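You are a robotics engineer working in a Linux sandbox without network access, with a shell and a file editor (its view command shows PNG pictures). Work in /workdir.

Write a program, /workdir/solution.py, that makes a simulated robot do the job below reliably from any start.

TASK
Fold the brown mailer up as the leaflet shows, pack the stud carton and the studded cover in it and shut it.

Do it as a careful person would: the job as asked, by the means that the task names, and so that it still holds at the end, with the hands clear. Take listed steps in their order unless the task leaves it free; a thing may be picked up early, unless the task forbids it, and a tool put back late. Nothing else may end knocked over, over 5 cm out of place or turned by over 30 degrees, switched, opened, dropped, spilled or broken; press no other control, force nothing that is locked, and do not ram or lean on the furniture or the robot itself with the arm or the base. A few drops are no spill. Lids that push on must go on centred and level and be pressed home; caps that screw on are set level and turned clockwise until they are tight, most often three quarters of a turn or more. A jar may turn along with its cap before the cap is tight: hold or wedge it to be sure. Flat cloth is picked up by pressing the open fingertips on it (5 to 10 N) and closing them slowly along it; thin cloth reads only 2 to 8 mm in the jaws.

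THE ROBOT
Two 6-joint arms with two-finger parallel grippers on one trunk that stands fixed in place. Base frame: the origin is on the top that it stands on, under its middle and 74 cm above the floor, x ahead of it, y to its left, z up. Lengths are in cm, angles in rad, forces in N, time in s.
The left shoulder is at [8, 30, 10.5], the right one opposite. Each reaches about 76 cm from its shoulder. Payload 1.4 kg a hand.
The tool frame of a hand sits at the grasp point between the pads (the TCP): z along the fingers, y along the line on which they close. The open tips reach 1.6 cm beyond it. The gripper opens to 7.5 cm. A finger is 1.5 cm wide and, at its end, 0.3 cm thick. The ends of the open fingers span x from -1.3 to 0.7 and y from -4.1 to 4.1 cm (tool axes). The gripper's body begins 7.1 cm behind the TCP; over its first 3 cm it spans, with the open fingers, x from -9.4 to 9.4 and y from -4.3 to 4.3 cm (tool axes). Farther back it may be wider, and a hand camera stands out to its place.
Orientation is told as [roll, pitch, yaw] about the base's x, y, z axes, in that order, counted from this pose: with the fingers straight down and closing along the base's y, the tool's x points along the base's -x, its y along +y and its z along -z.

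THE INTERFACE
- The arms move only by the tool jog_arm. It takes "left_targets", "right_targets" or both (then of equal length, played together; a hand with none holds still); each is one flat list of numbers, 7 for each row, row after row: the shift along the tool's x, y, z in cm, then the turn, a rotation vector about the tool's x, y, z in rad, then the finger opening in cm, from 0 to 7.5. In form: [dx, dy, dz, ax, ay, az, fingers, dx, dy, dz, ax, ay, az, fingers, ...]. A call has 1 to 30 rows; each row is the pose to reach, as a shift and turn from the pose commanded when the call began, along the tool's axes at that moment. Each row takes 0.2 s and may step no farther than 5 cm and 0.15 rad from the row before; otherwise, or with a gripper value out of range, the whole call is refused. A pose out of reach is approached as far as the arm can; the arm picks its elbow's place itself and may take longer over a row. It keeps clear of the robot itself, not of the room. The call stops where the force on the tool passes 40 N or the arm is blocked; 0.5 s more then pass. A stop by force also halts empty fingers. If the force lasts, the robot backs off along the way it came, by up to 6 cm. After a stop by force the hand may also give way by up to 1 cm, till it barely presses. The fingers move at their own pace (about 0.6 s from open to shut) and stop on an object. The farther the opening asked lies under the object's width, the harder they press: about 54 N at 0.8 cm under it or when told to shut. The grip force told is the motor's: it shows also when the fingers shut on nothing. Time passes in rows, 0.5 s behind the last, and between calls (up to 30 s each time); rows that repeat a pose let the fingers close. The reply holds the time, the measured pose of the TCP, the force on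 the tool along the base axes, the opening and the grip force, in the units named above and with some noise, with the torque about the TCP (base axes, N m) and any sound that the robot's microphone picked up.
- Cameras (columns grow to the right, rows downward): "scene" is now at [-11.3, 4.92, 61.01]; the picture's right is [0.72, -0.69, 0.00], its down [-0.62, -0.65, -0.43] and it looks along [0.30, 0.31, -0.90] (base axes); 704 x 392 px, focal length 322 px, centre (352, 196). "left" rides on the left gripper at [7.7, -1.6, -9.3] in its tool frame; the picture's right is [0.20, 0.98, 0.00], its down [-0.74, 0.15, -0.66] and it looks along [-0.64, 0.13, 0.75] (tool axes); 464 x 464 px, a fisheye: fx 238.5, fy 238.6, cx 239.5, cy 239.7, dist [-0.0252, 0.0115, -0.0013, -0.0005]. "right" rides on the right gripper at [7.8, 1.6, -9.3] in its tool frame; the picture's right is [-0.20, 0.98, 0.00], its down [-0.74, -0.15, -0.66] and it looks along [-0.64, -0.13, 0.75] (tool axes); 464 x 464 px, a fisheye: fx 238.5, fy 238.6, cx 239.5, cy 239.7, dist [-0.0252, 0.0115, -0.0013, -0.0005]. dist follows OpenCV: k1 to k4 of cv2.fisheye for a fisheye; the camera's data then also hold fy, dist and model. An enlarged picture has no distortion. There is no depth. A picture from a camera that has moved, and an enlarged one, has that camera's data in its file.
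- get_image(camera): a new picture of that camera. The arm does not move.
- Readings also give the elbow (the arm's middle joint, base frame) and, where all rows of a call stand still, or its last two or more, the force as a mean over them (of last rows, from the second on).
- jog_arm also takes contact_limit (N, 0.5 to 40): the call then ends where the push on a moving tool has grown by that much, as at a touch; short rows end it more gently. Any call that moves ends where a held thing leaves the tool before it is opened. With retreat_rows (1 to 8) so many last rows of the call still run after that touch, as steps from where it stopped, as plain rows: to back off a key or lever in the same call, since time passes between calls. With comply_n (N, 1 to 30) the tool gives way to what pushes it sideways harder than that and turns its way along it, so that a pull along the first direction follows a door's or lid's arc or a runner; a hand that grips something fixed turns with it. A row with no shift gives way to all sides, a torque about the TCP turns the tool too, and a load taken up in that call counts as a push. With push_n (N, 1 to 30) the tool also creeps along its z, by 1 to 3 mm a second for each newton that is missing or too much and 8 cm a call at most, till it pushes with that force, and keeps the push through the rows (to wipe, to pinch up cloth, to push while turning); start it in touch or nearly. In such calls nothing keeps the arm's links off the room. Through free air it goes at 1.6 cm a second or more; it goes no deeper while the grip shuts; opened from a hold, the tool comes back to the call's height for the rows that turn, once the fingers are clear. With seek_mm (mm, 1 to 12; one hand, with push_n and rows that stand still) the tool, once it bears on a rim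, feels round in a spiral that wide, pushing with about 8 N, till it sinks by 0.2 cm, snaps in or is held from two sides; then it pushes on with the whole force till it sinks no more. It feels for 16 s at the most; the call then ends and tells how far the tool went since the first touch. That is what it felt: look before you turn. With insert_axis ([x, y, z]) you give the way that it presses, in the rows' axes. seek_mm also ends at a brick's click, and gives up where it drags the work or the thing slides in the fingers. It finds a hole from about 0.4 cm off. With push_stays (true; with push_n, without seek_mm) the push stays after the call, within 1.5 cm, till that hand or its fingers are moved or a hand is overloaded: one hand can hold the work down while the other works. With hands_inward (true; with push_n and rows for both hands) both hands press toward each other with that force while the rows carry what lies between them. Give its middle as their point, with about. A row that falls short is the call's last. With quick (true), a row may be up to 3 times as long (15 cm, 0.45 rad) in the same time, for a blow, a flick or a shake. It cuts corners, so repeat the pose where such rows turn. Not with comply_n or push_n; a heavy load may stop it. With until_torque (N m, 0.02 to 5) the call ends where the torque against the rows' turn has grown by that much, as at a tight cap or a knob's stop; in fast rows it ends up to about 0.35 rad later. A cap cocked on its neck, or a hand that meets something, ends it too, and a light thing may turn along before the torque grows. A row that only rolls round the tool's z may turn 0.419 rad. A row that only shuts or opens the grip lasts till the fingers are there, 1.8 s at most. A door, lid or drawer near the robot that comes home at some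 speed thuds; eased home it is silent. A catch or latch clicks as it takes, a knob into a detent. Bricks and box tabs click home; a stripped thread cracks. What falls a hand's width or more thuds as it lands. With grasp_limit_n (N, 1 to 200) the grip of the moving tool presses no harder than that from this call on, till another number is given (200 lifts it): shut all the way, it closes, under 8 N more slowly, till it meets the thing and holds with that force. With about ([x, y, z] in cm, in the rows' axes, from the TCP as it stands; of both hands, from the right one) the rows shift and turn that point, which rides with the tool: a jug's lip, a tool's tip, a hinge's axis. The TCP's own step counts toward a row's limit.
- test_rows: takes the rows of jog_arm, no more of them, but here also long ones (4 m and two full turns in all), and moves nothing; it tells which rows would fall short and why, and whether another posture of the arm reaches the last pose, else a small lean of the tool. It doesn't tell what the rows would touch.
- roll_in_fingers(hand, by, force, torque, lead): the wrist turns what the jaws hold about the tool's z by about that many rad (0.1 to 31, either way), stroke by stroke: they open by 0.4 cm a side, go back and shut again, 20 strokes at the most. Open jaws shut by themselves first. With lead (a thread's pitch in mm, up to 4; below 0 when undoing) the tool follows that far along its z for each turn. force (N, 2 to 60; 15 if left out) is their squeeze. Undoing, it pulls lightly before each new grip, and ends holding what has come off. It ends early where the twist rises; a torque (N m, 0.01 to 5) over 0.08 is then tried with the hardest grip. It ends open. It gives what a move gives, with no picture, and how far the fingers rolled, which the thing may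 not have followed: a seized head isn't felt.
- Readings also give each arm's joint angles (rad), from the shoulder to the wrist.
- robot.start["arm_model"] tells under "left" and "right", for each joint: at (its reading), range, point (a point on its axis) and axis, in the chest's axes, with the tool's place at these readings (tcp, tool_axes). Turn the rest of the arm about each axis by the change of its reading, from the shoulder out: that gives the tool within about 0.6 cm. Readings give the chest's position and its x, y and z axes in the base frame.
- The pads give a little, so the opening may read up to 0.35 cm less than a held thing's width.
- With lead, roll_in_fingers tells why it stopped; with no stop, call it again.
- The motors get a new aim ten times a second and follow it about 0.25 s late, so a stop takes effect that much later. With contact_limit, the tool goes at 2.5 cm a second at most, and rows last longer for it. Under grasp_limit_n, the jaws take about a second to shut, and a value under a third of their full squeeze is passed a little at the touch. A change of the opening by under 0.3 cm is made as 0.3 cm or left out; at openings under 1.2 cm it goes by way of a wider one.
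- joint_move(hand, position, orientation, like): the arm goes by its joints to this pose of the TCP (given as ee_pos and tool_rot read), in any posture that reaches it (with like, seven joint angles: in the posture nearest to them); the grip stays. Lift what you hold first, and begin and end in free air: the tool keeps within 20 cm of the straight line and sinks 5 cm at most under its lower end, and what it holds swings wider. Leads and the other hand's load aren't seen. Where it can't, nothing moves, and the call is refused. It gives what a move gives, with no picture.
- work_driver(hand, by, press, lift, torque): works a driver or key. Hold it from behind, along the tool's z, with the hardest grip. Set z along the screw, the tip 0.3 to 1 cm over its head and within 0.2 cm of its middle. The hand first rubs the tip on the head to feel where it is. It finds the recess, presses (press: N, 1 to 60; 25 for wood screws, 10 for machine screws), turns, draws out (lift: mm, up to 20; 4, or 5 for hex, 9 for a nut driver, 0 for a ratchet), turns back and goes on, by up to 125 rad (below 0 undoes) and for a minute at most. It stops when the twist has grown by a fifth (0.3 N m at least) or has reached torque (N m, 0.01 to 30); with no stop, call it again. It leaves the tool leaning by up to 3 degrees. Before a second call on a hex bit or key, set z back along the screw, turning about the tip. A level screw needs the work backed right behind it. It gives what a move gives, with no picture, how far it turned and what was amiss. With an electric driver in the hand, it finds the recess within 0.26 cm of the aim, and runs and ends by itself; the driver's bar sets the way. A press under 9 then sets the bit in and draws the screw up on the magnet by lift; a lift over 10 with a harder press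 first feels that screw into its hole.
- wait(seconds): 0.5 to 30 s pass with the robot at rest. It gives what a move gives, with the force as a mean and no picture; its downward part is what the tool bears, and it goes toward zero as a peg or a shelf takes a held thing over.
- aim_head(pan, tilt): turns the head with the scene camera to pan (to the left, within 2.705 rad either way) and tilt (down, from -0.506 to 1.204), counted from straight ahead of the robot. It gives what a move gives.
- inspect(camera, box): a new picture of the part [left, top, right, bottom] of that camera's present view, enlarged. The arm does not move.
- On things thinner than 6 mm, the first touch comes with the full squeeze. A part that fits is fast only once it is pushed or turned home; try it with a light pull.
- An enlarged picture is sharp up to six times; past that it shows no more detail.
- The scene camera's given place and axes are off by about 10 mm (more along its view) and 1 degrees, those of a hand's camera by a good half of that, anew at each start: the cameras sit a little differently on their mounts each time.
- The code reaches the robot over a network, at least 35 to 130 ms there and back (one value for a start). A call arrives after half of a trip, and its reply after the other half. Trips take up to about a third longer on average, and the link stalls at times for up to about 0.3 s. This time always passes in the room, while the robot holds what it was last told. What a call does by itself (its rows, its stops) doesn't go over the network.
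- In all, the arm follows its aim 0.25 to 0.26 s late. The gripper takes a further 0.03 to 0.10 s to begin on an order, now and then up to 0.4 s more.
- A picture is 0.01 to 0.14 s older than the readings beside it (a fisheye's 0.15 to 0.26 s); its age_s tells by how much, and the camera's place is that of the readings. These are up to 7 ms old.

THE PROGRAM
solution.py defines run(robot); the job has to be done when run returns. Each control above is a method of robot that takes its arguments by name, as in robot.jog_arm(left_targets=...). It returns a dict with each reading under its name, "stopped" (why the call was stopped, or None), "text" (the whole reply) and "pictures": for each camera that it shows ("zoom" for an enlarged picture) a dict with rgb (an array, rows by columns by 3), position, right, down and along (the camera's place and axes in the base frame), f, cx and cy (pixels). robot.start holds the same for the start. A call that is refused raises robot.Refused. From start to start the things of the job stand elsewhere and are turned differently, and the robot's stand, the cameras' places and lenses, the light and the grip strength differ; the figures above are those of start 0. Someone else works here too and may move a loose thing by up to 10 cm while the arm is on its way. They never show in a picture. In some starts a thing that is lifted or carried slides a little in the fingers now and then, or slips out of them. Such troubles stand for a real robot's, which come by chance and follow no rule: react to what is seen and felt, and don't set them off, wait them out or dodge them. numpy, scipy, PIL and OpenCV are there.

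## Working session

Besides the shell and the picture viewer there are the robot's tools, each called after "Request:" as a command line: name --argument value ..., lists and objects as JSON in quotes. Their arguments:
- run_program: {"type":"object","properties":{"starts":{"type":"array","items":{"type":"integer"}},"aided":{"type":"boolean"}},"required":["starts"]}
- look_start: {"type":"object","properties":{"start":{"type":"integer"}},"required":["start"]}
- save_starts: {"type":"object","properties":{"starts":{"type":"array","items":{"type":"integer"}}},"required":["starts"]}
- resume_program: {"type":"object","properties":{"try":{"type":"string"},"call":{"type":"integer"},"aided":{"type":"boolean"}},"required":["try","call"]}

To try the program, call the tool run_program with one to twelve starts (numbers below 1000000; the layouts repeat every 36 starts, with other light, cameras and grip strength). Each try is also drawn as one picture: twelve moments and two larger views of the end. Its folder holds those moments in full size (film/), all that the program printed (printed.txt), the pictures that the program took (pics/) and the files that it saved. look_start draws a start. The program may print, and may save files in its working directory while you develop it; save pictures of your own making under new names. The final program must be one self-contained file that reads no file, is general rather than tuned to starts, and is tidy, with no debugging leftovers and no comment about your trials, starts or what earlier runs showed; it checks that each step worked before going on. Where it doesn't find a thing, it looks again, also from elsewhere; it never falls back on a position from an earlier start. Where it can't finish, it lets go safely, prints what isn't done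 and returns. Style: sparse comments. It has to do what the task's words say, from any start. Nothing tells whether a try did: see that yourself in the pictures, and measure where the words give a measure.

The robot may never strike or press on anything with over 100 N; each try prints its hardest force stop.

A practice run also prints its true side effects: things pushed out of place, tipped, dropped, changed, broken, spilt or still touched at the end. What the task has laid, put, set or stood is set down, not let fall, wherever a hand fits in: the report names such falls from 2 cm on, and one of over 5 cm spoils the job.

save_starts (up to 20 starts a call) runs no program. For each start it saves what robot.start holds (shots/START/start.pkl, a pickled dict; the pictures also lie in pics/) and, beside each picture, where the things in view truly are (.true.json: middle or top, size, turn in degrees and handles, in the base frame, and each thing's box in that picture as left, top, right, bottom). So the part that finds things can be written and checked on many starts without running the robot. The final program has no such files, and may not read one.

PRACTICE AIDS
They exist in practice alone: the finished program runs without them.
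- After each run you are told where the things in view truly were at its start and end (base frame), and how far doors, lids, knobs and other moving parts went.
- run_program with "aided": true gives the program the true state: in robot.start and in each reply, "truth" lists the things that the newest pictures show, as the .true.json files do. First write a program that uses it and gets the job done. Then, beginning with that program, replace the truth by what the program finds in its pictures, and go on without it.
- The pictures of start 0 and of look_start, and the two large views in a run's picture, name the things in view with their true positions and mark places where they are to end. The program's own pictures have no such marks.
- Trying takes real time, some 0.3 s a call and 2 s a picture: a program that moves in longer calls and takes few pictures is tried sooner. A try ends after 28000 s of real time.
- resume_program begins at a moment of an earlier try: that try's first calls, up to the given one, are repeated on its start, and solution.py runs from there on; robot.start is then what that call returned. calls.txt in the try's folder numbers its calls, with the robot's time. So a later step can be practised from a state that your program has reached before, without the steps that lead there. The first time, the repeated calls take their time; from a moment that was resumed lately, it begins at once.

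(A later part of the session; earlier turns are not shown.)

```bash
cd /workdir; ls; wc -l src/*.py dev/*.py; cat src/10_core.py
```

```text
dev
pics
runs
shots
solution.py
src
start0
states
viz
   350 src/10_core.py
    65 src/15_box.py
   135 src/20_vision.py
    38 src/25_fit.py
    44 src/30_things.py
   246 src/40_job.py
   170 src/45_pack.py
    87 src/48_hold.py
   175 src/50_fold.py
    74 src/60_lid.py
    94 src/70_run.py
    20 dev/cal1.py
    31 dev/cal2.py
    47 dev/cal3.py
    49 dev/des.py
     7 dev/dry.py
    21 dev/ed.py
   135 dev/fake.py
   112 dev/h.py
    38 dev/kin.py
    12 dev/lay.py
    91 dev/lib.py
     9 dev/lk.py
    15 dev/mont.py
    13 dev/ov.py
    26 dev/rect.py
     7 dev/s_all.py
    10 dev/s_lid.py
    11 dev/s_prep.py
     0 dev/short.py
  1478 dev/sol.py
    20 dev/t_park.py
    21 dev/t_self.py
    56 dev/vis.py
  3707 total
"""Folds the roll-end mailer, packs the carton and the cover in it and shuts it."""
import re
import traceback
from contextlib import suppress
from functools import partial

import cv2
import numpy as np
from scipy.optimize import least_squares
from scipy.spatial.distance import cdist
from scipy.spatial.transform import Rotation

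UP = np.array([0.0, 0.0, 1.0])
DOWN = np.diag([-1.0, 1.0, -1.0])
TIP = np.array([0.15, 0.0, 1.6])  # fingertips in the tool frame; all poses below are of this point
JOINTS = [0, 1, 3, 4, 5, 6]
FRICTION_LAG = np.radians([0.25, 0.45, 0.6, 0.3, 0.45, 0.4])
OPEN = 7.5
TRUNK_RADIUS = 4.8
FOOT_BALLS = np.array([(0, 0, 0, 4.0), (-3, 0, 0, 3.5), *((6, y, 1, 4) for y in (-37, -30, -23, 23, 30, 37))])
TOUCH = 0.4  # cm a row while meeting something hard
FINGER_BALLS = [(-0.25, 0.15, -0.5, 0.5), (-0.8, 0.3, -1.7, 0.9), (-0.5, 0.6, -3.5, 1.0), (-2.5, 0.6, -3.5, 1.0),
                (-4.3, 0.8, -5.2, 1.2), (-0.9, 1.0, -5.2, 1.4), (-1, 1.6, -7.2, 1.8), (-4, 1.6, -7.2, 1.7),
                (-7, 1.4, -7.5, 1.5), (-9.3, 1.4, -7.8, 1.4)]
HAND_BALLS = np.array([*((x, y, -9.5, 1.7) for x in (-1, -4.6, -8.3) for y in (-2.9, 0, 2.9)), (-8.5, 0, -11.5, 1.8),
                       (-4.6, 0, -12, 3.1), (-4.6, 0, -15, 3.1), (0, -0.6, -13.8, 1), (2.5, -0.9, -13.5, 1),
                       (5, -1.3, -13.1, 1), (8.2, -1.7, -12.4, 2.1)])


class Failed(Exception):
    pass


class Lost(Failed):
    """What the hand should hold is not in it."""


def turn(vector):
    return Rotation.from_rotvec(vector).as_matrix()


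def turn_of(matrix):
    return Rotation.from_matrix(matrix).as_rotvec()


def rx(deg):
    return turn([np.radians(deg), 0, 0])


def ry(deg):
    return turn([0, np.radians(deg), 0])


def rz(deg):
    return turn([0, 0, np.radians(deg)])


def sin(deg):
    return np.sin(np.radians(deg))


def cos(deg):
    return np.cos(np.radians(deg))


def bearing(v):
    return np.degrees(np.arctan2(v[1], v[0]))


def wrap(deg, period=360):
    return (deg + period / 2) % period - period / 2


def norm(v):
    return np.linalg.norm(v, axis=-1)


def unit(v):
    v = np.asarray(v, float)
    return v / (norm(v)[..., None] + 1e-12)


def vec(*values):
    return np.array(values, float)


def between(key, table):
    """Interpolates a table of rows of numbers."""
    return [np.interp(key, list(table), column) for column in zip(*table.values())]


class Arm:
    """Kinematics of one arm. `fit` holds joint offsets, base error and camera mount error."""

    PRIOR = np.r_[0.01, 0.01, 0.015, [0.035] * 3, 0.7, 0.7, 0.3, [0.012] * 3, [0.5] * 3, [0.008] * 3]

    def __init__(self, name, start):
        model, chest = start["arm_model"][name], np.array(start["chest position"])
        self.name = name
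        self.side = 1 if name == "left" else -1
        self.zero = np.array(model["at"])[JOINTS]
        self.limits = np.array(model["range"])[JOINTS].T + [[0.02], [-0.02]]
        self.easy = np.clip(self.limits, [-1.3, -0.6, 0.8, -1.3, 0.5, -2], [1.3, 1.3, 2.8, 1.5, 2.6, 2])
        self.points = np.array(model["point"])[JOINTS] + chest
        self.axes = unit(np.array(model["axis"])[JOINTS])
        self.R0 = turn(turn_of(np.array(model["tool_axes"]).T))
        self.p0 = np.array(model["tcp"]) + chest + self.R0 @ TIP
        self.base = self.points[0] * [1, 1, 0]
        self.fit = np.zeros(18)
        self.opening = OPEN
        self.sync(start)

    def angles(self, reply):
        return np.array(reply[self.name + "_joint angles"])[JOINTS]

    def reading(self, reply):
        R = Rotation.from_euler("xyz", reply[self.name + "_tool_rot"]).as_matrix() @ DOWN
        return np.array(reply[self.name + "_ee_pos"]) + R @ TIP, R

    def sync(self, reply):
        self.q = self.angles(reply)
        self.lead = np.zeros(6)
        self.commanded = self.reading(reply)

    def chain(self, q):
        R, t, points, axes = np.eye(3), np.zeros(3), [], []
        for point, axis, step in zip(self.points, self.axes, turn(self.axes * (q - self.zero)[:, None])):
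            points.append(R @ point + t)
            axes.append(R @ axis)
            R = R @ step
            t = points[-1] - R @ point
        return R @ self.p0 + t, R @ self.R0, np.array(points), np.array(axes)

    def pose(self, q=None):
        p, R, _, _ = self.chain((self.q if q is None else q) + self.fit[:6])
        lean = turn(self.fit[9:12])
        return lean @ (p - self.base) + self.base + self.fit[6:9], lean @ R

    def balls(self, q=None, opening=None):
        """The arm's shape as spheres: rows of x, y, z and radius."""
        p, R, (_, shoulder, elbow, wrist, _, roll), axes = self.chain((self.q if q is None else q) + self.fit[:6])
        knee = elbow + 0.06 * (wrist - elbow) + 0.22 * np.cross(wrist - elbow, axes[2])
        hub = roll + 3.7 * self.side * axes[5]
        half = (self.opening if opening is None else opening) / 2
        fingers = [(x, side * (y + half), z, r) for x, y, z, r in FINGER_BALLS for side in (1, -1)]
        hand = np.vstack([fingers, HAND_BALLS * [1, self.side, 1, 1]])
        hand[:, :3] = p + hand[:, :3] @ R.T
        links = [(shoulder, elbow, 3.8, 7), (elbow - 1.5 * axes[2], knee - axes[2], 4.2, 2),
                 (elbow + 1.5 * axes[2], knee + axes[2], 4.2, 2), (knee, wrist, 3.9, 8), (wrist, hub, 3.9, 3),
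                 (hub, hub + 8 * self.side * axes[4], 3.7, 4)]
        balls = np.vstack([hand] + [np.linspace([*a, r], [*b, r], count) for a, b, r, count in links])
        return balls + [*self.fit[6:9], 0]

    def solve(self, p, R, q=None):
        """Joint readings at which the fingertips truly have this pose, and the miss in cm."""
        lean = turn(self.fit[9:12]).T
        p, R = lean @ (p - self.base - self.fit[6:9]) + self.base, lean @ R
        if q is None:
            q = vec(-self.side * np.radians(bearing(p - self.base)), 0.4, 1.5, 1.0, 1.57, 0)
        for _ in range(40):
            at, At, points, axes = self.chain(q + self.fit[:6])
            miss = np.r_[p - at, 20 * turn_of(R @ At.T)]
            if norm(miss) < 0.01:
                break
            J = np.vstack([np.cross(axes, at - points).T, 20 * axes.T])
            step = J.T @ np.linalg.solve(J @ J.T + np.eye(6), miss)
            q = np.clip(q + step * min(1, 0.5 / np.abs(step).max()), *self.limits)
        return q, norm(miss)

    def line(self, q, goal, count):
        """Joint rows along the straight line from q to the goal pose."""
        p, R = self.pose(q)
        swing, rows = turn_of(R.T @ goal[1]), []
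        for f in np.arange(1, count + 1) / count:
            q, miss = self.solve(p + f * (goal[0] - p), R @ turn(f * swing), q)
            if miss > 1.5:
                raise Failed(f"the {self.name} arm cannot reach {np.round(goal[0], 1)}")
            rows.append(q)
        return rows

    def targets(self, rows):
        """jog_arm numbers for these rows; each joint is led by what friction makes it lag."""
        p0, R0 = self.commanded
        numbers = []
        for q, opening in rows:
            self.lead = np.clip(self.lead + 2 * (q - self.q), -FRICTION_LAG, FRICTION_LAG)
            self.q, self.opening = q, float(np.clip(opening, 0, OPEN))
            self.commanded = p, R = self.chain(q + self.lead)[:2]
            numbers += [*(R0.T @ (p - R @ TIP - p0) + TIP), *turn_of(R0.T @ R), self.opening]
        return [round(float(x), 5) for x in numbers]


class Rig:
    """Both arms and the cameras, in one calibrated frame."""

    HEAD_PRIOR = np.r_[1.5, 0.7, 0.7, [0.015] * 3]

    def __init__(self, robot):
        self.robot = robot
        self.last = robot.start
        self.left, self.right = self.arms = Arm("left", robot.start), Arm("right", robot.start)
        self.head_fit = np.zeros(6)
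        self.gaze = self.overview = None
        self.clicks = 0

    def call(self, control, **arguments):
        reply = getattr(self.robot, control)(**arguments)
        self.last = {**self.last, **reply, "pictures": None}
        self.clicks += str(reply.get("heard")).count("click")
        return reply

    def other(self, arm):
        return self.right if arm is self.left else self.left

    def where(self, arm):
        return arm.pose(arm.angles(self.last))

    def gap(self, arm):
        return self.last[arm.name + "_opening"]

    def play(self, rows, hold=0, loaded=False, **options):
        """Plays {arm: [(joints, opening), ...]}. Card that shifts in the jaws stops a call; the rest then follows."""
        total = max(len(r) for r in rows.values()) + hold
        rows = {arm: r + r[-1:] * (total - len(r)) for arm, r in rows.items()}
        while any(rows.values()):
            targets = {arm.name + "_targets": arm.targets(r[:30]) for arm, r in rows.items()}
            reply = self.call("jog_arm", **targets, **options)
            stopped = reply["stopped"] or "out of reach" * ("out of reach" in reply["text"])
            if not stopped:
                rows = {arm: r[30:] for arm, r in rows.items()}
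                continue
            for arm in rows:
                arm.sync(self.last)
            row = re.search(r"row (\d+).*left the tool", stopped)
            if not row:
                raise Failed(f"a move ended early ({stopped})")
            if loaded:
                raise Lost
            for arm, r in rows.items():
                (q, opening), *rest = r[int(row[1]) - 1:]
                rows[arm] = [(x, opening) for x in self.joint_rows(arm, arm.q, q)] + rest

    def go(self, ways, step=1.5, hold=0, **options):
        """Moves {arm: [(place, axes, opening[, step]), ...]} on straight lines, the arms in step."""
        rows = {arm: [(arm.q, arm.opening)] for arm in ways}
        for i in range(max(len(way) for way in ways.values())):
            goals = {arm: way[min(i, len(way) - 1)] for arm, way in ways.items()}
            count = 1
            for arm, goal in goals.items():
                p, R = arm.pose(rows[arm][-1][0])
                pace = (*goal, step)[3]
                count = max(count, norm(goal[0] - p) / pace, abs(goal[2] - rows[arm][-1][1]) / (2 * pace),
                            norm(turn_of(R.T @ goal[1])) / min(0.1, 0.1 * pace))
            count = int(np.ceil(count - 0.01))
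            for arm, goal in goals.items():
                q, opening = rows[arm][-1]
                rows[arm] += zip(arm.line(q, goal, count), np.linspace(opening, goal[2], count + 1)[1:])
        self.play({arm: r[1:] for arm, r in rows.items()}, hold, **options)

    def trace(self, arm, way, most=3.0, **options):
        """Follows poses against a spring, leading each by what the soft arm fell short before."""
        lead = np.zeros(3)
        for p, *rest in way:
            self.go({arm: [(p + lead, *rest)]}, **options)
            lead = np.clip(lead + 0.8 * (p - self.where(arm)[0]), -most, most)

    def room(self, balls, others):
        """How far these spheres stay from other spheres, the table, the trunk and the leaflet."""
        trunk = norm(balls[:, :2]) - TRUNK_RADIUS
        nearest = np.min([(cdist(balls[:, :3], others[:, :3]) - others[:, 3]).min(1),
                          balls[:, 2], trunk, balls[:, 0] + 4 + 0.3 * balls[:, 2]], 0)
        return (nearest - balls[:, 3]).min()

    def joint_rows(self, arm, a, b):
        poses = [arm.pose(q) for q in np.linspace(a, b, 7)]
        count = max(max(norm(p - P) / 3.5, norm(turn_of(r.T @ R)) / 0.11) for (p, r), (P, R) in zip(poses, poses[1:]))
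        return list(np.linspace(a, b, int(6 * count) + 2)[1:])

    def route(self, arm, goal, opening):
        """Joint rows to the goal through free air, by way of other postures if need be."""
        others = np.vstack([self.other(arm).balls() + [0, 0, 0, 1], self.obstacles()])

        def room(q):
            return min(self.room(arm.balls(q, width), others) for width in {opening, arm.opening})

        ends = [(q, room(q) - 0.3) for q in (arm.q, goal)]

        def free(a, b):
            count = int(np.abs(b - a).max() / 0.05) + 2
            postures = np.linspace(a, b, count)[np.argsort(np.arange(count) * 0.618 % 1)[::-1]]
            return all(room(q) > min(2, *(r + 3 * np.abs(q - end).max() for end, r in ends)) for q in postures)

        way, random = [arm.q, goal], np.random.default_rng(0)
        for spread in np.linspace(0.1, 0.9, 1500):
            if all(free(a, b) for a, b in zip(way, way[1:])):
                return [(q, opening) for a, b in zip(way, way[1:]) for q in self.joint_rows(arm, a, b)]
            shares = np.sort(random.uniform(0, 1, (1 + (spread > 0.25), 1)), 0)
            detour = random.normal(0, spread, 6) + random.normal(0, spread / 3, (len(shares), 6))
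            way = [arm.q, *np.clip(arm.q + shares * (goal - arm.q) + detour, *arm.easy), goal]
        raise Failed(f"no free way was found for the {arm.name} arm")

    def swing(self, goals):
        """Moves {arm: (place, axes, opening)} through free air, one arm after the other."""
        for arm, (p, R, opening, *_) in goals.items():
            q, miss = arm.solve(p, R)
            if miss > 1.5:
                raise Failed(f"the {arm.name} arm cannot reach {np.round(p, 1)}")
            if np.abs(q - arm.q).max() > 0.01 or opening != arm.opening:
                self.play({arm: self.route(arm, q, opening)})

    def shifted(self, arm, by, opening=None):
        p, R = arm.pose()
        return p + by, R, arm.opening if opening is None else opening

    def aim(self, point):
        """Turns the head to a point and returns its new view."""
        offset = point - vec(-10, 0, 61)
        tilt = np.arctan2(-offset[2], norm(offset[:2]))
        self.call("aim_head", pan=float(np.radians(bearing(offset))), tilt=float(min(tilt, 1.2)))
        self.gaze, self.overview = point, self.picture()
        return self.overview

    def picture(self, camera="scene", box=None):
        if box is None:
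            data = self.call("get_image", camera=camera)["pictures"][camera]
        else:
            data = self.call("inspect", camera=camera, box=[int(b) for b in box])["pictures"]["zoom"]
        view = View(data, camera, self.last)
        view.p, view.R = self.camera_pose(view)
        return view

    def close_up(self, point, half):
        """An enlarged picture by the head camera of what lies within `half` cm of a point."""
        view = self.overview
        pixel, size = view.project(point), view.f[0] * half / ((point - view.p) @ view.R[:, 2])
        return self.picture(box=np.clip([pixel - size, pixel + size], 0, view.rgb.shape[1::-1]).ravel())

    def camera_pose(self, view):
        p, R = view.told
        if view.camera == "scene":
            pan, tilt = np.degrees(view.reply["head pan, tilt"])
            head = rz(pan) @ ry(tilt)
            return p + head @ self.head_fit[:3], turn(head @ self.head_fit[3:]) @ R
        arm = getattr(self, view.camera)
        read_p, read_R = arm.reading(view.reply)
        true_p, true_R = arm.pose(arm.angles(view.reply))
        return (true_p + true_R @ (read_R.T @ (p - read_p) + arm.fit[12:15]),
                true_R @ turn(arm.fit[15:]) @ read_R.T @ R)
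```

```bash
cd /workdir; cat src/15_box.py src/40_job.py
```

```text
THICK = 0.3


def blank_panels():
    """Name: parent, a point and the direction of its crease, and its outline on the flat blank.

    X runs from the floor's middle toward the lid, Y to the left. Paired panels are named (kind, side).
    """
    def both(*points):
        return [*points, *((x, -y) for x, y in points[::-1])]

    ear = [(12.05, 10.5), (11.8, 13.74), (10.46, 16.24), (6.88, 16.24), (6.48, 15.85), (6.48, 10.5)]
    panels = {
        "floor": (None, (0, 0), (0, 1), both((-6.15, 10.83), (6.15, 10.83))),
        "front": ("floor", (-6.15, 0), (0, 1), both((-12.28, 10.5), (-6.15, 10.5))),
        "back": ("floor", (6.15, 0), (0, -1), both((6.15, 10.5), (12.24, 10.5))),
        "lid": ("back", (12.24, 0), (0, -1), both((12.24, 9.7), (24.26, 9.7))),
        "flap": ("lid", (24.26, 0), (0, -1), both((24.26, 9.22), (27.5, 9.22), (28.6, 8.93), (29.4, 8.12), (29.7, 7)))}
    for side in (1, -1):
        for kind, parent, y, outline in [
                ("front ear", "front", 10.5, [(-x, y) for x, y in ear]),
                ("back ear", "back", 10.5, ear),
                ("outer", "floor", 10.83, [(-6.24, 10.83), (-6.24, 16.94), (6.24, 16.94), (6.24, 10.83)]),
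                ("top", ("outer", side), 16.94, [(-5.9, 16.94), (-5.9, 17.6), (5.9, 17.6), (5.9, 16.94)]),
                ("inner", ("top", side), 17.6, [(-5.88, 17.6), (-5.67, 23.5), (5.67, 23.5), (5.88, 17.6)]),
                ("wing", "lid", 9.7, [(12.6, 9.7), (12.75, 10.67), (13.35, 11.8), (14.25, 12.7), (15.9, 13.85),
                                      (17.65, 14.85), (21.8, 14.85), (23.62, 9.7)])]:
            panels[kind, side] = parent, (0, side * y), (side, 0), [(x, side * y) for x, y in outline]
    return panels


PANELS = blank_panels()


def placed(points, place):
    """Points of a thing's own frame in the base frame; place is x, y and yaw in degrees."""
    return np.asarray(points, float) @ rz(place[2]).T + vec(place[0], place[1], 0)


def lifted(points, z=0.0):
    return np.c_[points, np.full(len(points), z)]


def panel_frames(place, folds):
    """For each panel the turn and shift that carry it from the flat blank to where it is."""
    frames = {None: (rz(place[2]), vec(place[0], place[1], 0))}
    turns = turn([np.radians(folds.get(name, 0)) * vec(*axis, 0) for name, (_, _, axis, _) in PANELS.items()])
    for (name, (parent, point, _, _)), step in zip(PANELS.items(), turns):
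        (R, t), point = frames[parent], vec(*point, THICK / 2)
        frames[name] = R @ step, t + R @ (point - step @ point)
    return frames


def panel_points(outline, spacing=1.4):
    """Points that cover a convex outline."""
    outline = np.array(outline)
    rim = np.vstack([np.linspace(a, b, int(norm(b - a) / spacing) + 1, endpoint=False)
                     for a, b in zip(outline, np.roll(outline, -1, 0))])
    return lifted(np.vstack([rim + share * (rim.mean(0) - rim) for share in (0, 0.35, 0.7)]), THICK / 2)


PANEL_POINTS = {name: panel_points(panel[3]) for name, panel in PANELS.items()}


WORK_PLACE = vec(25.5, -2.5)
FRONT_PLACE = vec(25, -2, -8)
SIDE_PLACE = vec(27, -7, -8)
LID_PLACE = vec(28, -6, 6)
WORK_WIDTH = 25  # the box is folded to the right of this y
LEANS = (-30, -15, 0, 15, 27, 38)
PACKING_LEAN = 36  # keeps the hand off the upright lid


def upright(heading, lean=0.0, toward=0.0):
    """Fingers down with the camera looking along `heading`, the wrist leaning `lean` degrees `toward` a bearing."""
    return turn(np.radians(lean) * vec(-sin(toward), cos(toward), 0)) @ rz(heading) @ DOWN


def over(place, lean, z, opening=OPEN, step=1.5):
    """The pose that grips a thing lying at this place across its width, raised by z."""
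    return vec(*place[:2], z), upright(place[2], lean, place[2] + 180), opening, step


def hand_hull(p, R):
    corners = [(x, y * side, z) for x, y, z in [(0, 4.1, 0), (-4.8, 4.3, -4.2), (-9.5, 4.3, -6.8), (9.3, 3.6, -9.9)]
               for side in (1, -1)]
    return p + np.array(corners) @ R.T


def apart(a, b):
    """How far two places of the box differ, in cm at its ends."""
    return max(norm((a - b)[:2]), abs(wrap(a[2] - b[2])) / 4)


FRONT_GRIP = vec(-6.15, 6.5, 3.4), upright(-90, 25, 90)
SIDE_GRIP = vec(-2.1, 10.5, 4.1), upright(0, 47, 180)


class Job(Rig):
    def __init__(self, robot):
        super().__init__(robot)
        self.places = []     # where the flat blank has lain
        self.sightings = []  # (view, index into places, camera pose on the blank)
        self.box = None
        self.folds = {}      # crease angles by panel
        self.grips = {}      # where each hand holds the box
        self.locked = []     # the hands on whose side the wall is locked
        self.things = {}     # places of what is to be packed
        self.unfinished = "laying the flat mailer ready"
        self.table = None    # x of its far edge, y of its left edge

    def obstacles(self):
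        balls = [np.zeros((1, 4))] + [lifted(placed([(-2, 0, 0), (2, 0, 0)], at), 3.3) for at in self.things.values()]
        if self.box is not None:
            frames = panel_frames(self.box, self.folds)
            balls += [lifted(points @ frames[name][0].T + frames[name][1], 0.2) for name, points in PANEL_POINTS.items()]
        return np.vstack(balls)

    def rest_pose(self, arm):
        return vec(26, 46 * arm.side, 13), upright(20 * arm.side), OPEN

    def note_blank(self, view):
        sighting = sight_blank(view, self.places[-1])
        if sighting:
            self.sightings.append((view, len(self.places) - 1, sighting))
        return sighting is not None

    def calibrate(self):
        """Fits the arms, the cameras and the blank's places to all sightings of the flat blank."""
        prior = np.r_[Arm.PRIOR, Arm.PRIOR, self.HEAD_PRIOR]

        def misses(x):
            self.left.fit, self.right.fit, self.head_fit = np.split(x[:42] * prior, [18, 36])
            self.places = list(x[42:].reshape(-1, 3).copy())
            out = [x[:42]]
            for view, index, (p, R, weight) in self.sightings:
                place = self.places[index]
                at, At = self.camera_pose(view)
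                back = rz(-place[2])
                out.append(weight @ np.r_[back @ (at - vec(*place[:2], 0)) - p, turn_of(back @ At @ R.T)])
            return np.concatenate(out)

        guess = np.r_[np.r_[self.left.fit, self.right.fit, self.head_fit] / prior, np.ravel(self.places)]
        self.res = misses(least_squares(misses, guess, loss="soft_l1", f_scale=2, ftol=1e-3, max_nfev=12).x)
        self.box = self.places[-1]

    def locate_blank(self):
        """Finds the flat blank with the head camera, near its last place first."""
        spots = [vec(20, 25, 0), vec(20, -25, 0), vec(30, 0, 0), vec(15, 55, 0), vec(15, -55, 0)]
        if self.box is not None:
            spots.insert(0, placed((6, 0, 0), self.box))
        views = []
        for spot in spots:
            views.append(self.aim(spot))
            score, place = find_blank(views)
            self.log("blank", score, place)
            if score > 0.8:
                self.places.append(place)
                if sum(self.note_blank(view) for view in views):
                    return self.calibrate()
                self.places.pop()
        raise Failed("the flat mailer was not found")

    def rest(self, *arms):
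        self.swing({arm: self.rest_pose(arm) for arm in arms or self.arms})

    def survey(self, arm, count):
        """Looks at the flat blank with a hand camera from varied postures."""
        random, middle = np.random.default_rng(len(self.sightings)), placed((4, 0, 0), self.box)
        for _ in range(3000):
            p = middle + random.uniform([-12, -30, 7], [16, 30, 14])
            R = upright(bearing(middle - p) + random.uniform(-50, 50), random.uniform(0, 55), random.uniform(0, 360))
            eye, sight = p + R @ [7.5, 0, -11], R @ [-0.64, 0, 0.77]
            if unit(middle - eye) @ sight < cos(30) or not 15 < norm(p - arm.base) < 42:
                continue
            q, miss = arm.solve(p, R)
            if miss > 0.05 or not 0.5 < np.abs(q - arm.q).max() < 1.8:
                continue
            swept = np.vstack([hand_hull(*arm.pose(x)) for x in np.linspace(arm.q, q, 8)])
            if swept[:, 2].min() < 4.5 or swept[:, 0].min() < 9 or norm((swept - arm.base)[:, :2]).min() < 10:
                continue
            self.swing({arm: (p, R, OPEN)})
            self.call("wait", seconds=0.5)
            self.note_blank(self.picture(arm.name))
            count -= 1
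            if not count:
                break
        self.rest(arm)

    def look(self, *guesses):
        """Follows the box with the head camera. Each guess holds creases as they may be now, the likeliest first."""
        def fit(guess, spin):
            folds = {**self.folds, **guess}
            loose = {name: 6 for name in ("front", "back", "lid", "flap") if name in folds} | dict.fromkeys(guess, 40)
            misfit, *state = fit_box(view, clear, self.box + spin * UP, folds, loose)
            return misfit * (1.5 if spin else 1) + 0.003 * guesses.index(guess), *state

        middle = placed((4, 0, 2), self.box)
        if norm(middle - self.gaze) > 12:
            self.aim(middle)
        view = self.close_up(middle, 34)
        clear = view.clear_of(np.vstack([self.left.balls(), self.right.balls(), FOOT_BALLS]))
        self.seen = view, clear
        fits, guesses = [], guesses or [{}]
        for spin in (0, 40, -40, 80, -80):
            fits += [fit(guess, spin) for guess in guesses]
            misfit, place, folds = min(fits, key=lambda result: result[0])
            if misfit < 0.1:
                break
        self.box, self.folds = vec(*place[:2], wrap(place[2])), folds
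        for arm in self.grips:
            self.note_grip(arm)
        return misfit

    def note_grip(self, arm, press=0.0):
        (p, R), mirror = arm.pose(), np.diag([1.0, arm.side, 1.0])
        back = mirror @ rz(-self.box[2])
        self.grips[arm] = back @ (p - vec(*self.box[:2], press)), back @ R @ mirror

    def unmoved(self):
        """Looks whether the box still lies where it was."""
        before = self.box, self.folds
        self.look()
        if apart(self.box, before[0]) > 1.1:
            return False
        self.box, self.folds = before
        return True

    def measure(self, count):
        """Calibrates both arms on the flat blank."""
        for _ in range(3):
            self.locate_blank()
            kept = len(self.sightings)
            for arm in self.arms:
                self.survey(arm, count)
            if self.unmoved():
                return self.calibrate()
            del self.sightings[kept:]
        raise Failed("the mailer does not stay in its place")

    def clearance(self, points):
        """How far each point lies beside all that is on the table."""
        balls = self.obstacles()
        return (cdist(np.array(points)[:, :2], balls[:, :2]) - balls[:, 3]).min(1)

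    def feel_edge(self, axis, near, far, lanes):
        """Finds where the table ends along x or y, by light taps in the freest of the lanes."""
        def spot(value, lane):
            return vec(value, lane, 0) if axis == 0 else vec(lane, value, 0)

        lane = max(lanes, key=lambda lane: self.clearance([spot(v, lane) for v in np.linspace(near + 2, far, 9)]).min())
        arm = self.left if spot(near, lane)[1] > 0 else self.right

        def at(value, z, step=1.5):
            heading = bearing(spot(value, lane) - arm.base)
            return spot(value, lane) + z * UP, upright(heading, 25 * (axis == 0), heading + 180), 0, step

        self.swing({arm: at((near + far) / 2, 5)})
        while far - near > 1:
            value = (near + far) / 2
            if self.clearance([spot(value, lane)])[0] < 1:
                near = value
                continue
            self.go({arm: [at(value, 4), at(value, 1.3), at(value, -1.2, TOUCH)]})
            self.rep(arm)
            near, far = (near, value) if self.where(arm)[0][2] < -0.7 else (value, far)
            self.go({arm: [at(value, 4)]})
        self.rest(arm)
        return near - 0.5

    def drag(self, touches, goal):
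        """Slides the blank to a place, pressing lightly on it at {arm: point of the blank}."""
        def at(arm, place, by, step=1.5):
            p = placed(touches[arm], place)
            return p + by, upright(0.7 * bearing(p - arm.base)), 0, step

        self.swing({arm: at(arm, self.box, 5 * UP) for arm in touches})
        self.go({arm: [at(arm, self.box, 1.3 * UP), at(arm, self.box, -0.7 * UP, TOUCH)] for arm in touches})
        lead = {arm: (self.where(arm)[0][2] - 0.85) * UP for arm in touches}
        count = int(norm((goal - self.box) * [1, 1, 0.26]) / 4) + 2
        for place in [*np.linspace(self.box, goal, count)[1:], goal]:
            self.go({arm: [at(arm, place, lead[arm])] for arm in touches})
            for arm in touches:  # friction makes the soft arms trail
                short = placed(touches[arm], place) - self.where(arm)[0]
                lead[arm] = np.clip(lead[arm] + 0.8 * short * [1, 1, 0], -4, 4)
            self.log('   ', place, self.tbox(), *lead.values(), *(self.last[a.name + '_ft_force'][2] for a in touches))
        self.go({arm: [at(arm, goal, 0.3 * lead[arm]), at(arm, goal, 5 * UP)] for arm in touches})
        self.box = 0.25 * self.box + 0.75 * goal
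        self.rest(*touches)
        self.look()

    def square_blank(self, goal):
        """Brings the blank between the arms, lid away. Strokes overshoot by what the fingers bend."""
        spots = [vec(x, y, 0) * side for x, y in [(9.3, 12.3), (0, 14.5), (-9.3, 12.3)] for side in (1, -1)]
        for _ in range(16):
            x, y, yaw = self.box
            swing = wrap(-yaw - 100) + 100
            shift = goal - self.box[:2]
            if norm(shift) < 1.3 and abs(swing) < 5:
                return
            if norm(shift) > 5:
                shift[1] *= shift[0] < 4  # first out from the leaflet's foot
                self.drag({self.left if y > 0 else self.right: (4, 0, 0)}, self.box + [*(shift + unit(shift)), 0])
                continue
            swing = np.clip(1.1 * swing + np.clip(swing, -3, 3), -100, 100)
            spot = min(spots, key=lambda p: abs(wrap(bearing(p) + yaw + 0.2 * swing - 90)))
            begin = wrap(bearing(spot) + yaw - 90)
            self.drag({arm: arm.side * spot for arm in self.arms},
                      self.box + [*(shift + 0.5 * unit(shift)), np.clip(swing, -72 - begin, 72 - begin)])
        raise Failed("the mailer could not be laid square")
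```

```bash
cd /workdir; cat src/48_hold.py src/50_fold.py
```

```text
    def on(self, arm, point, axes, opening=0.0, step=1.5, finger=0):
        """A pose told for the left hand in the box's frame, mirrored for the right hand.

        With `finger` (1 or -1) the point is the tip of the finger on that side of the tool's y.
        """
        mirror, spin = np.diag([1.0, arm.side, 1.0]), rz(self.box[2])
        middle = vec(*point) - finger * opening / 2 * axes[:, 1]
        return placed(mirror @ middle, self.box), spin @ mirror @ axes @ mirror, opening, step

    def holding(self, arm, opening=0.0, by=(0, 0, 0), roll=0.0, pitch=0.0, step=1.0):
        """The pose of a hand that holds the box, shifted `by`.

        `roll` lifts the box's other end; `pitch` turns the front wall inward about its crease.
        """
        (point, axes), tilt, pivot = self.grips[arm], rx(-roll) @ ry(pitch), vec(-6.15, 10.8, 0)
        return self.on(arm, pivot + tilt @ (point - pivot) + by, tilt @ axes, opening, step)

    def check_grip(self, *arms):
        if not all(0.1 < self.gap(arm) < 1.5 for arm in arms):
            raise Lost("the card is not in the jaws")

    def approach(self, goals):
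        """Swings up to the box and makes sure that it is still there."""
        self.swing(goals)
        self.check_grip(*self.grips)
        if not self.grips and not self.unmoved():
            raise Lost("the box was moved")

    def leave(self, arm, by):
        self.go({arm: [self.shifted(arm, rz(self.box[2]) @ (vec(*by) * [1, arm.side, 1]))]}, step=2.5)
        self.rest(arm)

    def wall_grip(self, arm):
        """The poses by which an arm takes its rolled side wall, or else the front wall."""
        point, axes = SIDE_GRIP if arm in self.locked else FRONT_GRIP
        above = point + (-0.8, -6 * axes[1, 2], 6)
        return self.on(arm, above, axes, 5), self.on(arm, point, axes, 5), self.on(arm, point, axes, 0, 0.4)

    def take(self, arm):
        above, *way = self.wall_grip(arm)
        self.approach({arm: above})
        self.go({arm: way}, hold=2)
        self.tip(arm, 0, "held")
        self.check_grip(arm)
        self.note_grip(arm, press=0.3)
        self.folds["front"] = 90

    def let_go(self, arm):
        self.go({arm: [self.holding(arm, 4), self.holding(arm, 4, (-1, 1, 6.5), step=2)]})
        del self.grips[arm]
        self.rest(arm)

    def carry(self, arm, goal):
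        for _ in range(3):
            way = []
            for self.box in np.linspace(self.box, goal, 4)[1:]:
                way.append(self.holding(arm))
            self.go({arm: way})
            self.check_grip(arm)
            self.look()
            if apart(self.box, goal) < 1.5:
                return
        raise Lost("the box does not follow the hand")

    def bring(self, arm, goal):
        """Carries the box to a place, where this arm alone keeps hold of it."""
        def reach(a):
            return min(self.margin(a, pose) for pose in self.wall_grip(a))

        other = self.other(arm)
        if other in self.grips:
            self.let_go(other)
            self.look()
        if arm not in self.grips:
            if reach(arm) < min(0, reach(other)):
                self.lay(other, vec(27, 0, 0), 0)
            self.take(arm)
        self.carry(arm, goal)

    def lay(self, arm, goal, within):
        """Leaves the box near a place, with both hands off it."""
        if apart(self.box, goal) > within:
            self.bring(arm, goal)
        for holder in list(self.grips):
            self.let_go(holder)
        self.look()

    def clasp(self, arm, name, point, heading, folds, opening=0.0, step=1.0, flip=1):
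        """The pose with the jaws on both faces of a panel, one pad against its outer face."""
        R, t = panel_frames((0, 0, 0), folds)[name]
        along = vec(cos(heading), sin(heading), 0)
        axes = R @ np.c_[flip * np.cross(UP, along), flip * UP, along]
        return self.on(arm, R @ vec(*point, THICK / 2) + t, axes, opening, step, -flip)

    def raise_front(self, hand):
        """Tips the blank over the table's edge to get hold of the front wall, and stands that wall up."""
        def wall(angle, opening=0.0, shift=(0, 0, 0), step=1.0):
            p, *rest = self.clasp(hand, "front", (-8.6, 6.5), -30, {"front": angle}, opening, step)
            return p + rz(self.box[2]) @ shift, *rest

        def flap(z, step=2.5):
            return self.on(helper, (27, 1, z), upright(50, 45, 145), 0, step)

        helper = self.other(hand)
        self.square_blank(vec(min(0.6 * self.table[0] + 4.5, 33), -1))
        dip = np.interp(self.table[0] - self.box[0], (9, 18), (4, 2.8)) * (1 - self.folds.get("front", 0) / 45)
        self.mark("square")
        self.approach({helper: flap(4), hand: wall(66, OPEN, (-5.9, 0, 1.6))})
        self.go({hand: [wall(66, OPEN, (-5.9, 0, -1.55))], helper: [flap(1)]})
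        self.go({helper: [flap(-dip, 0.3)]})
        self.show("tipped")
        self.go({hand: [wall(50, OPEN, (-1.7, 0, -1.1), 0.6), wall(42, OPEN, (-0.7, 0, -1), 0.5)]})
        self.tip(hand, -1, "in")
        self.go({hand: [wall(42, 3, (-0.7, 0, -1), 0.5), wall(42, 1.8, (-0.7, 0, -0.7), 0.5)]}, hold=1)
        self.go({hand: [wall(42, 0, (-0.7, 0, 0), 0.5)], helper: [flap(0, 0.6), flap(5)]}, hold=2)
        self.tip(hand, 0, "gripped")
        self.check_grip(hand)
        self.rest(helper)
        way = [wall(angle) for angle in (55, 70, 85)]
        self.box = FRONT_PLACE
        self.go({hand: way + [wall(angle) for angle in (100, 115, 130, 140)]})
        self.call("wait", seconds=6)
        self.tip(hand, 0, "over")
        self.go({hand: [wall(120), wall(100), wall(80, shift=(0, 0, -1))]})
        self.note_grip(hand)
        self.folds["front"] = 70
        self.let_go(hand)

    def crease_front(self, hand):
        """Bends the front wall far over, so that it springs back upright."""
        self.bring(hand, FRONT_PLACE)
        self.box = FRONT_PLACE
        self.go({hand: [self.holding(hand, by=0.2 * UP, pitch=pitch) for pitch in (15, 30, 45, 58)]})
        self.call("wait", seconds=6)
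        self.tip(hand, 0, "over")
        self.go({hand: [self.holding(hand, pitch=pitch) for pitch in (35, 15, 0)]})
        self.check_grip(hand)

    def raise_back(self, hand):
        """Lifts one side of the blank to get hold of a back ear, and creases the back wall by that ear."""
        def wall(angle, bend, z, opening=0.0, out=0.0, step=1.0):
            p, *rest = self.clasp(hand, ear, (9.3, 14.2), -114, {"back": angle, ear: bend}, opening, step, flip=-1)
            return p + rz(self.box[2]) @ vec(0.4 * out, out, z), *rest

        ear, holder = ("back ear", 1), self.other(hand)
        self.bring(holder, vec(27, -9.5, 8))
        self.approach({hand: wall(0, 42, 2, opening=6, out=7)})
        self.go({holder: [self.holding(holder, by=0.6 * UP, roll=9, step=0.3)], hand: [wall(0, 38, -1.2, opening=6, out=7)]})
        self.tip(hand, 1, "lifted")
        self.go({hand: [wall(0, 38, -1.2, opening=6, step=0.6)]})
        self.tip(hand, 1, "forked")
        self.go({holder: [self.holding(holder, step=0.3)], hand: [wall(0, 38, 0, opening=4, step=0.3)]})
        self.go({hand: [wall(0, 38, 0.3, step=0.3)]}, hold=3)
        self.tip(hand, 0, "gripped")
        self.check_grip(hand, holder)
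        self.go({hand: [wall(35, 30, 1.5)]})
        self.show("35")
        self.folds["back"] = 35
        self.let_go(holder)
        for key in [(65, 22, 2.3), (90, 0, 2.6), (115, -24, 1.6), (132, -24, 0.5), (148, -22, 0.3)]:
            self.go({hand: [wall(*key)]})
            self.tip(hand, 0, key)
            self.check_grip(hand)
        self.call("wait", seconds=6)
        self.go({hand: [wall(130, -24, 0.3), wall(112, -24, 0.5), wall(98, -22, 0.8)]})
        self.go({hand: [self.shifted(hand, 0, 4)]})
        self.folds["back"] = 82
        self.leave(hand, (2, 4, 4))

    def fold_ears(self, hand):
        sweeps = {("back ear", 8.6): {-35: (45, 37, 84), 60: (48, 40, 82), 145: (53, 47, 100)},
                  ("front ear", -8.6): {-35: (-7, 35, 142), 60: (11, 38, 140), 145: (20, 38, 112)}}
        self.bring(self.other(hand), vec(27, -7, -8) if hand is self.left else vec(28.5, 2, 15))
        for (kind, x), postures in sweeps.items():
            def at(angle, up=0.0, step=1.0):
                R, t = panel_frames((0, 0, 0), {**self.folds, (kind, 1): angle})[kind, 1]
                return self.on(hand, R @ vec(x, 14.3, -0.5) + t + up * vec(0, 0.7, 1),
                               upright(*between(angle, postures)), 0, step)

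            self.approach({hand: at(-35, 4)})
            self.go({hand: [at(angle) for angle in np.linspace(-35, 157, 11)]})
            self.call("wait", seconds=5)
            self.tip(hand, 0, kind)
            self.go({hand: [at(110), at(85), at(60, 1), at(60, 5, 2)]})
            self.check_grip(*self.grips)
            self.folds[kind, hand.side] = 76
        self.rest(hand)

    def beside(self, hand, y, z, lean, opening=0.0, step=1.0):
        """The pose with the outer fingertip at this height beside the box, the jaws across the side wall."""
        return self.on(hand, (-0.8, y, z), rx(-lean) @ ry(-np.interp(y, (11, 21), (36, 12))) @ DOWN, opening, step, 1)

    def push_side(self, hand):
        self.trace(hand, [self.beside(hand, y, z, 52, 6) for y, z in [(17.3, 4.7), (14, 4.9), (11.3, 4.6)]], 1)
        self.tip(hand, 1, "up")

    def raise_side(self, hand):
        """Tilts the box to get a finger under a side wall, and stands that wall up."""
        holder, at = self.other(hand), partial(self.beside, hand)
        self.bring(holder, SIDE_PLACE * [1, hand.side, hand.side])
        self.approach({hand: at(26, 3.5, 48)})
        self.go({holder: [self.holding(holder, roll=11, step=0.3)]})
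        self.go({hand: [at(24.5, 1.2, 48), at(21.2, 1.2, 48)]})
        self.go({hand: [at(19.8, 4.4, 48)], holder: [self.holding(holder, pitch=-8, step=0.3)]})
        self.tip(hand, 1, "under")
        self.check_grip(holder)
        self.go({hand: [at(19.3, 5, 50, 3.3)]})
        self.push_side(hand)
        self.call("wait", seconds=3)
        self.go({hand: [at(23, 5, 52, 6)], holder: [self.holding(holder)]})
        self.folds.update({("outer", hand.side): 50, ("top", hand.side): 25})
        self.rest(hand)

    def roll_side(self, hand):
        """One finger holds the outer wall upright, the other rolls the inner wall over, and both press it home."""
        def prop(x, y=8.5, step=0.5):
            return self.on(helper, (x, y, 8), rz(-8) @ upright(0, 55, 90), 0, step)

        helper, at, sagging = self.other(hand), partial(self.beside, hand), not self.locked
        self.bring(helper, SIDE_PLACE * [1, hand.side, hand.side])
        self.approach({hand: at(23, 5, 52, 6)})
        self.clicks = 0
        self.push_side(hand)
        self.go({hand: [at(11, 4.5, 33, 5.7, 0.5)]})
        self.tip(hand, 1, "caged")
        self.let_go(helper)
        if sagging:  # the tabs lock only while the back wall is upright
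            self.swing({helper: prop(12, 16)})
            self.go({helper: [prop(12, step=1.5), prop(8, step=1.5), prop(6.5)]})
            self.folds["back"] = 88
        self.go({hand: [at(11.1, 4.5, 12, 5.6, 0.5), at(11.1, 3.5, 0, 4.7, 0.5)]})
        self.tip(hand, 1, "backed")
        self.go({hand: [at(11.1, 2.2, 0, 3.5, 0.3), at(11.1, 1.4, 0, 2.3, 0.3), at(10.5, 1.5, 0, 0, 0.2)]}, hold=15)
        self.tip(hand, 1, "squeezed")
        if self.gap(hand) < 0.6:
            raise Lost("the inner wall was not caught")
        self.grips[hand] = vec(-0.8, 10.5, 2.5), upright(0, 36, 180)
        for force, x in zip((8, 7, 8, 9, 7, 8, 6, 10), np.linspace(4.9, 3.5, 8)):
            if self.clicks:
                break
            if sagging:
                self.go({helper: [prop(x)]})
            self.stroke_down(hand, force)
        if sagging:
            self.leave(helper, (6, 5, 0))
        if not self.clicks:
            raise Failed("the tabs did not click home")
        self.locked.append(hand)
        self.folds.update({(kind, hand.side): 90 for kind in ("outer", "top", "inner", "front ear", "back ear")})
        self.go({hand: [self.holding(hand, 2.5, -UP), self.holding(hand, 2.5)]})
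        self.go({hand: [self.holding(hand, step=0.3)]}, hold=2, grasp_limit_n=200)
        self.tip(hand, 0, f"held clicks {self.clicks}")

    def stroke_down(self, hand, force):
        """Slides the lightly shut jaws down the doubled wall, which drives its tabs into the floor."""
        self.go({hand: [self.holding(hand, 1.3, step=0.3), self.holding(hand, 1.3, 1.5 * UP)]}, hold=1)
        self.go({hand: [self.holding(hand, 0, 1.5 * UP)]}, hold=6, grasp_limit_n=force)
        self.tip(hand, 0, f"light {self.last.get(hand.name + '_finger_force')}")
        self.go({hand: [self.holding(hand, 0, (0, 0.3, -2.8), step=0.25)]}, hold=2)
        self.tip(hand, 0, f"slid {self.clicks}")
        self.go({hand: [self.holding(hand, 0, -UP)]})
```

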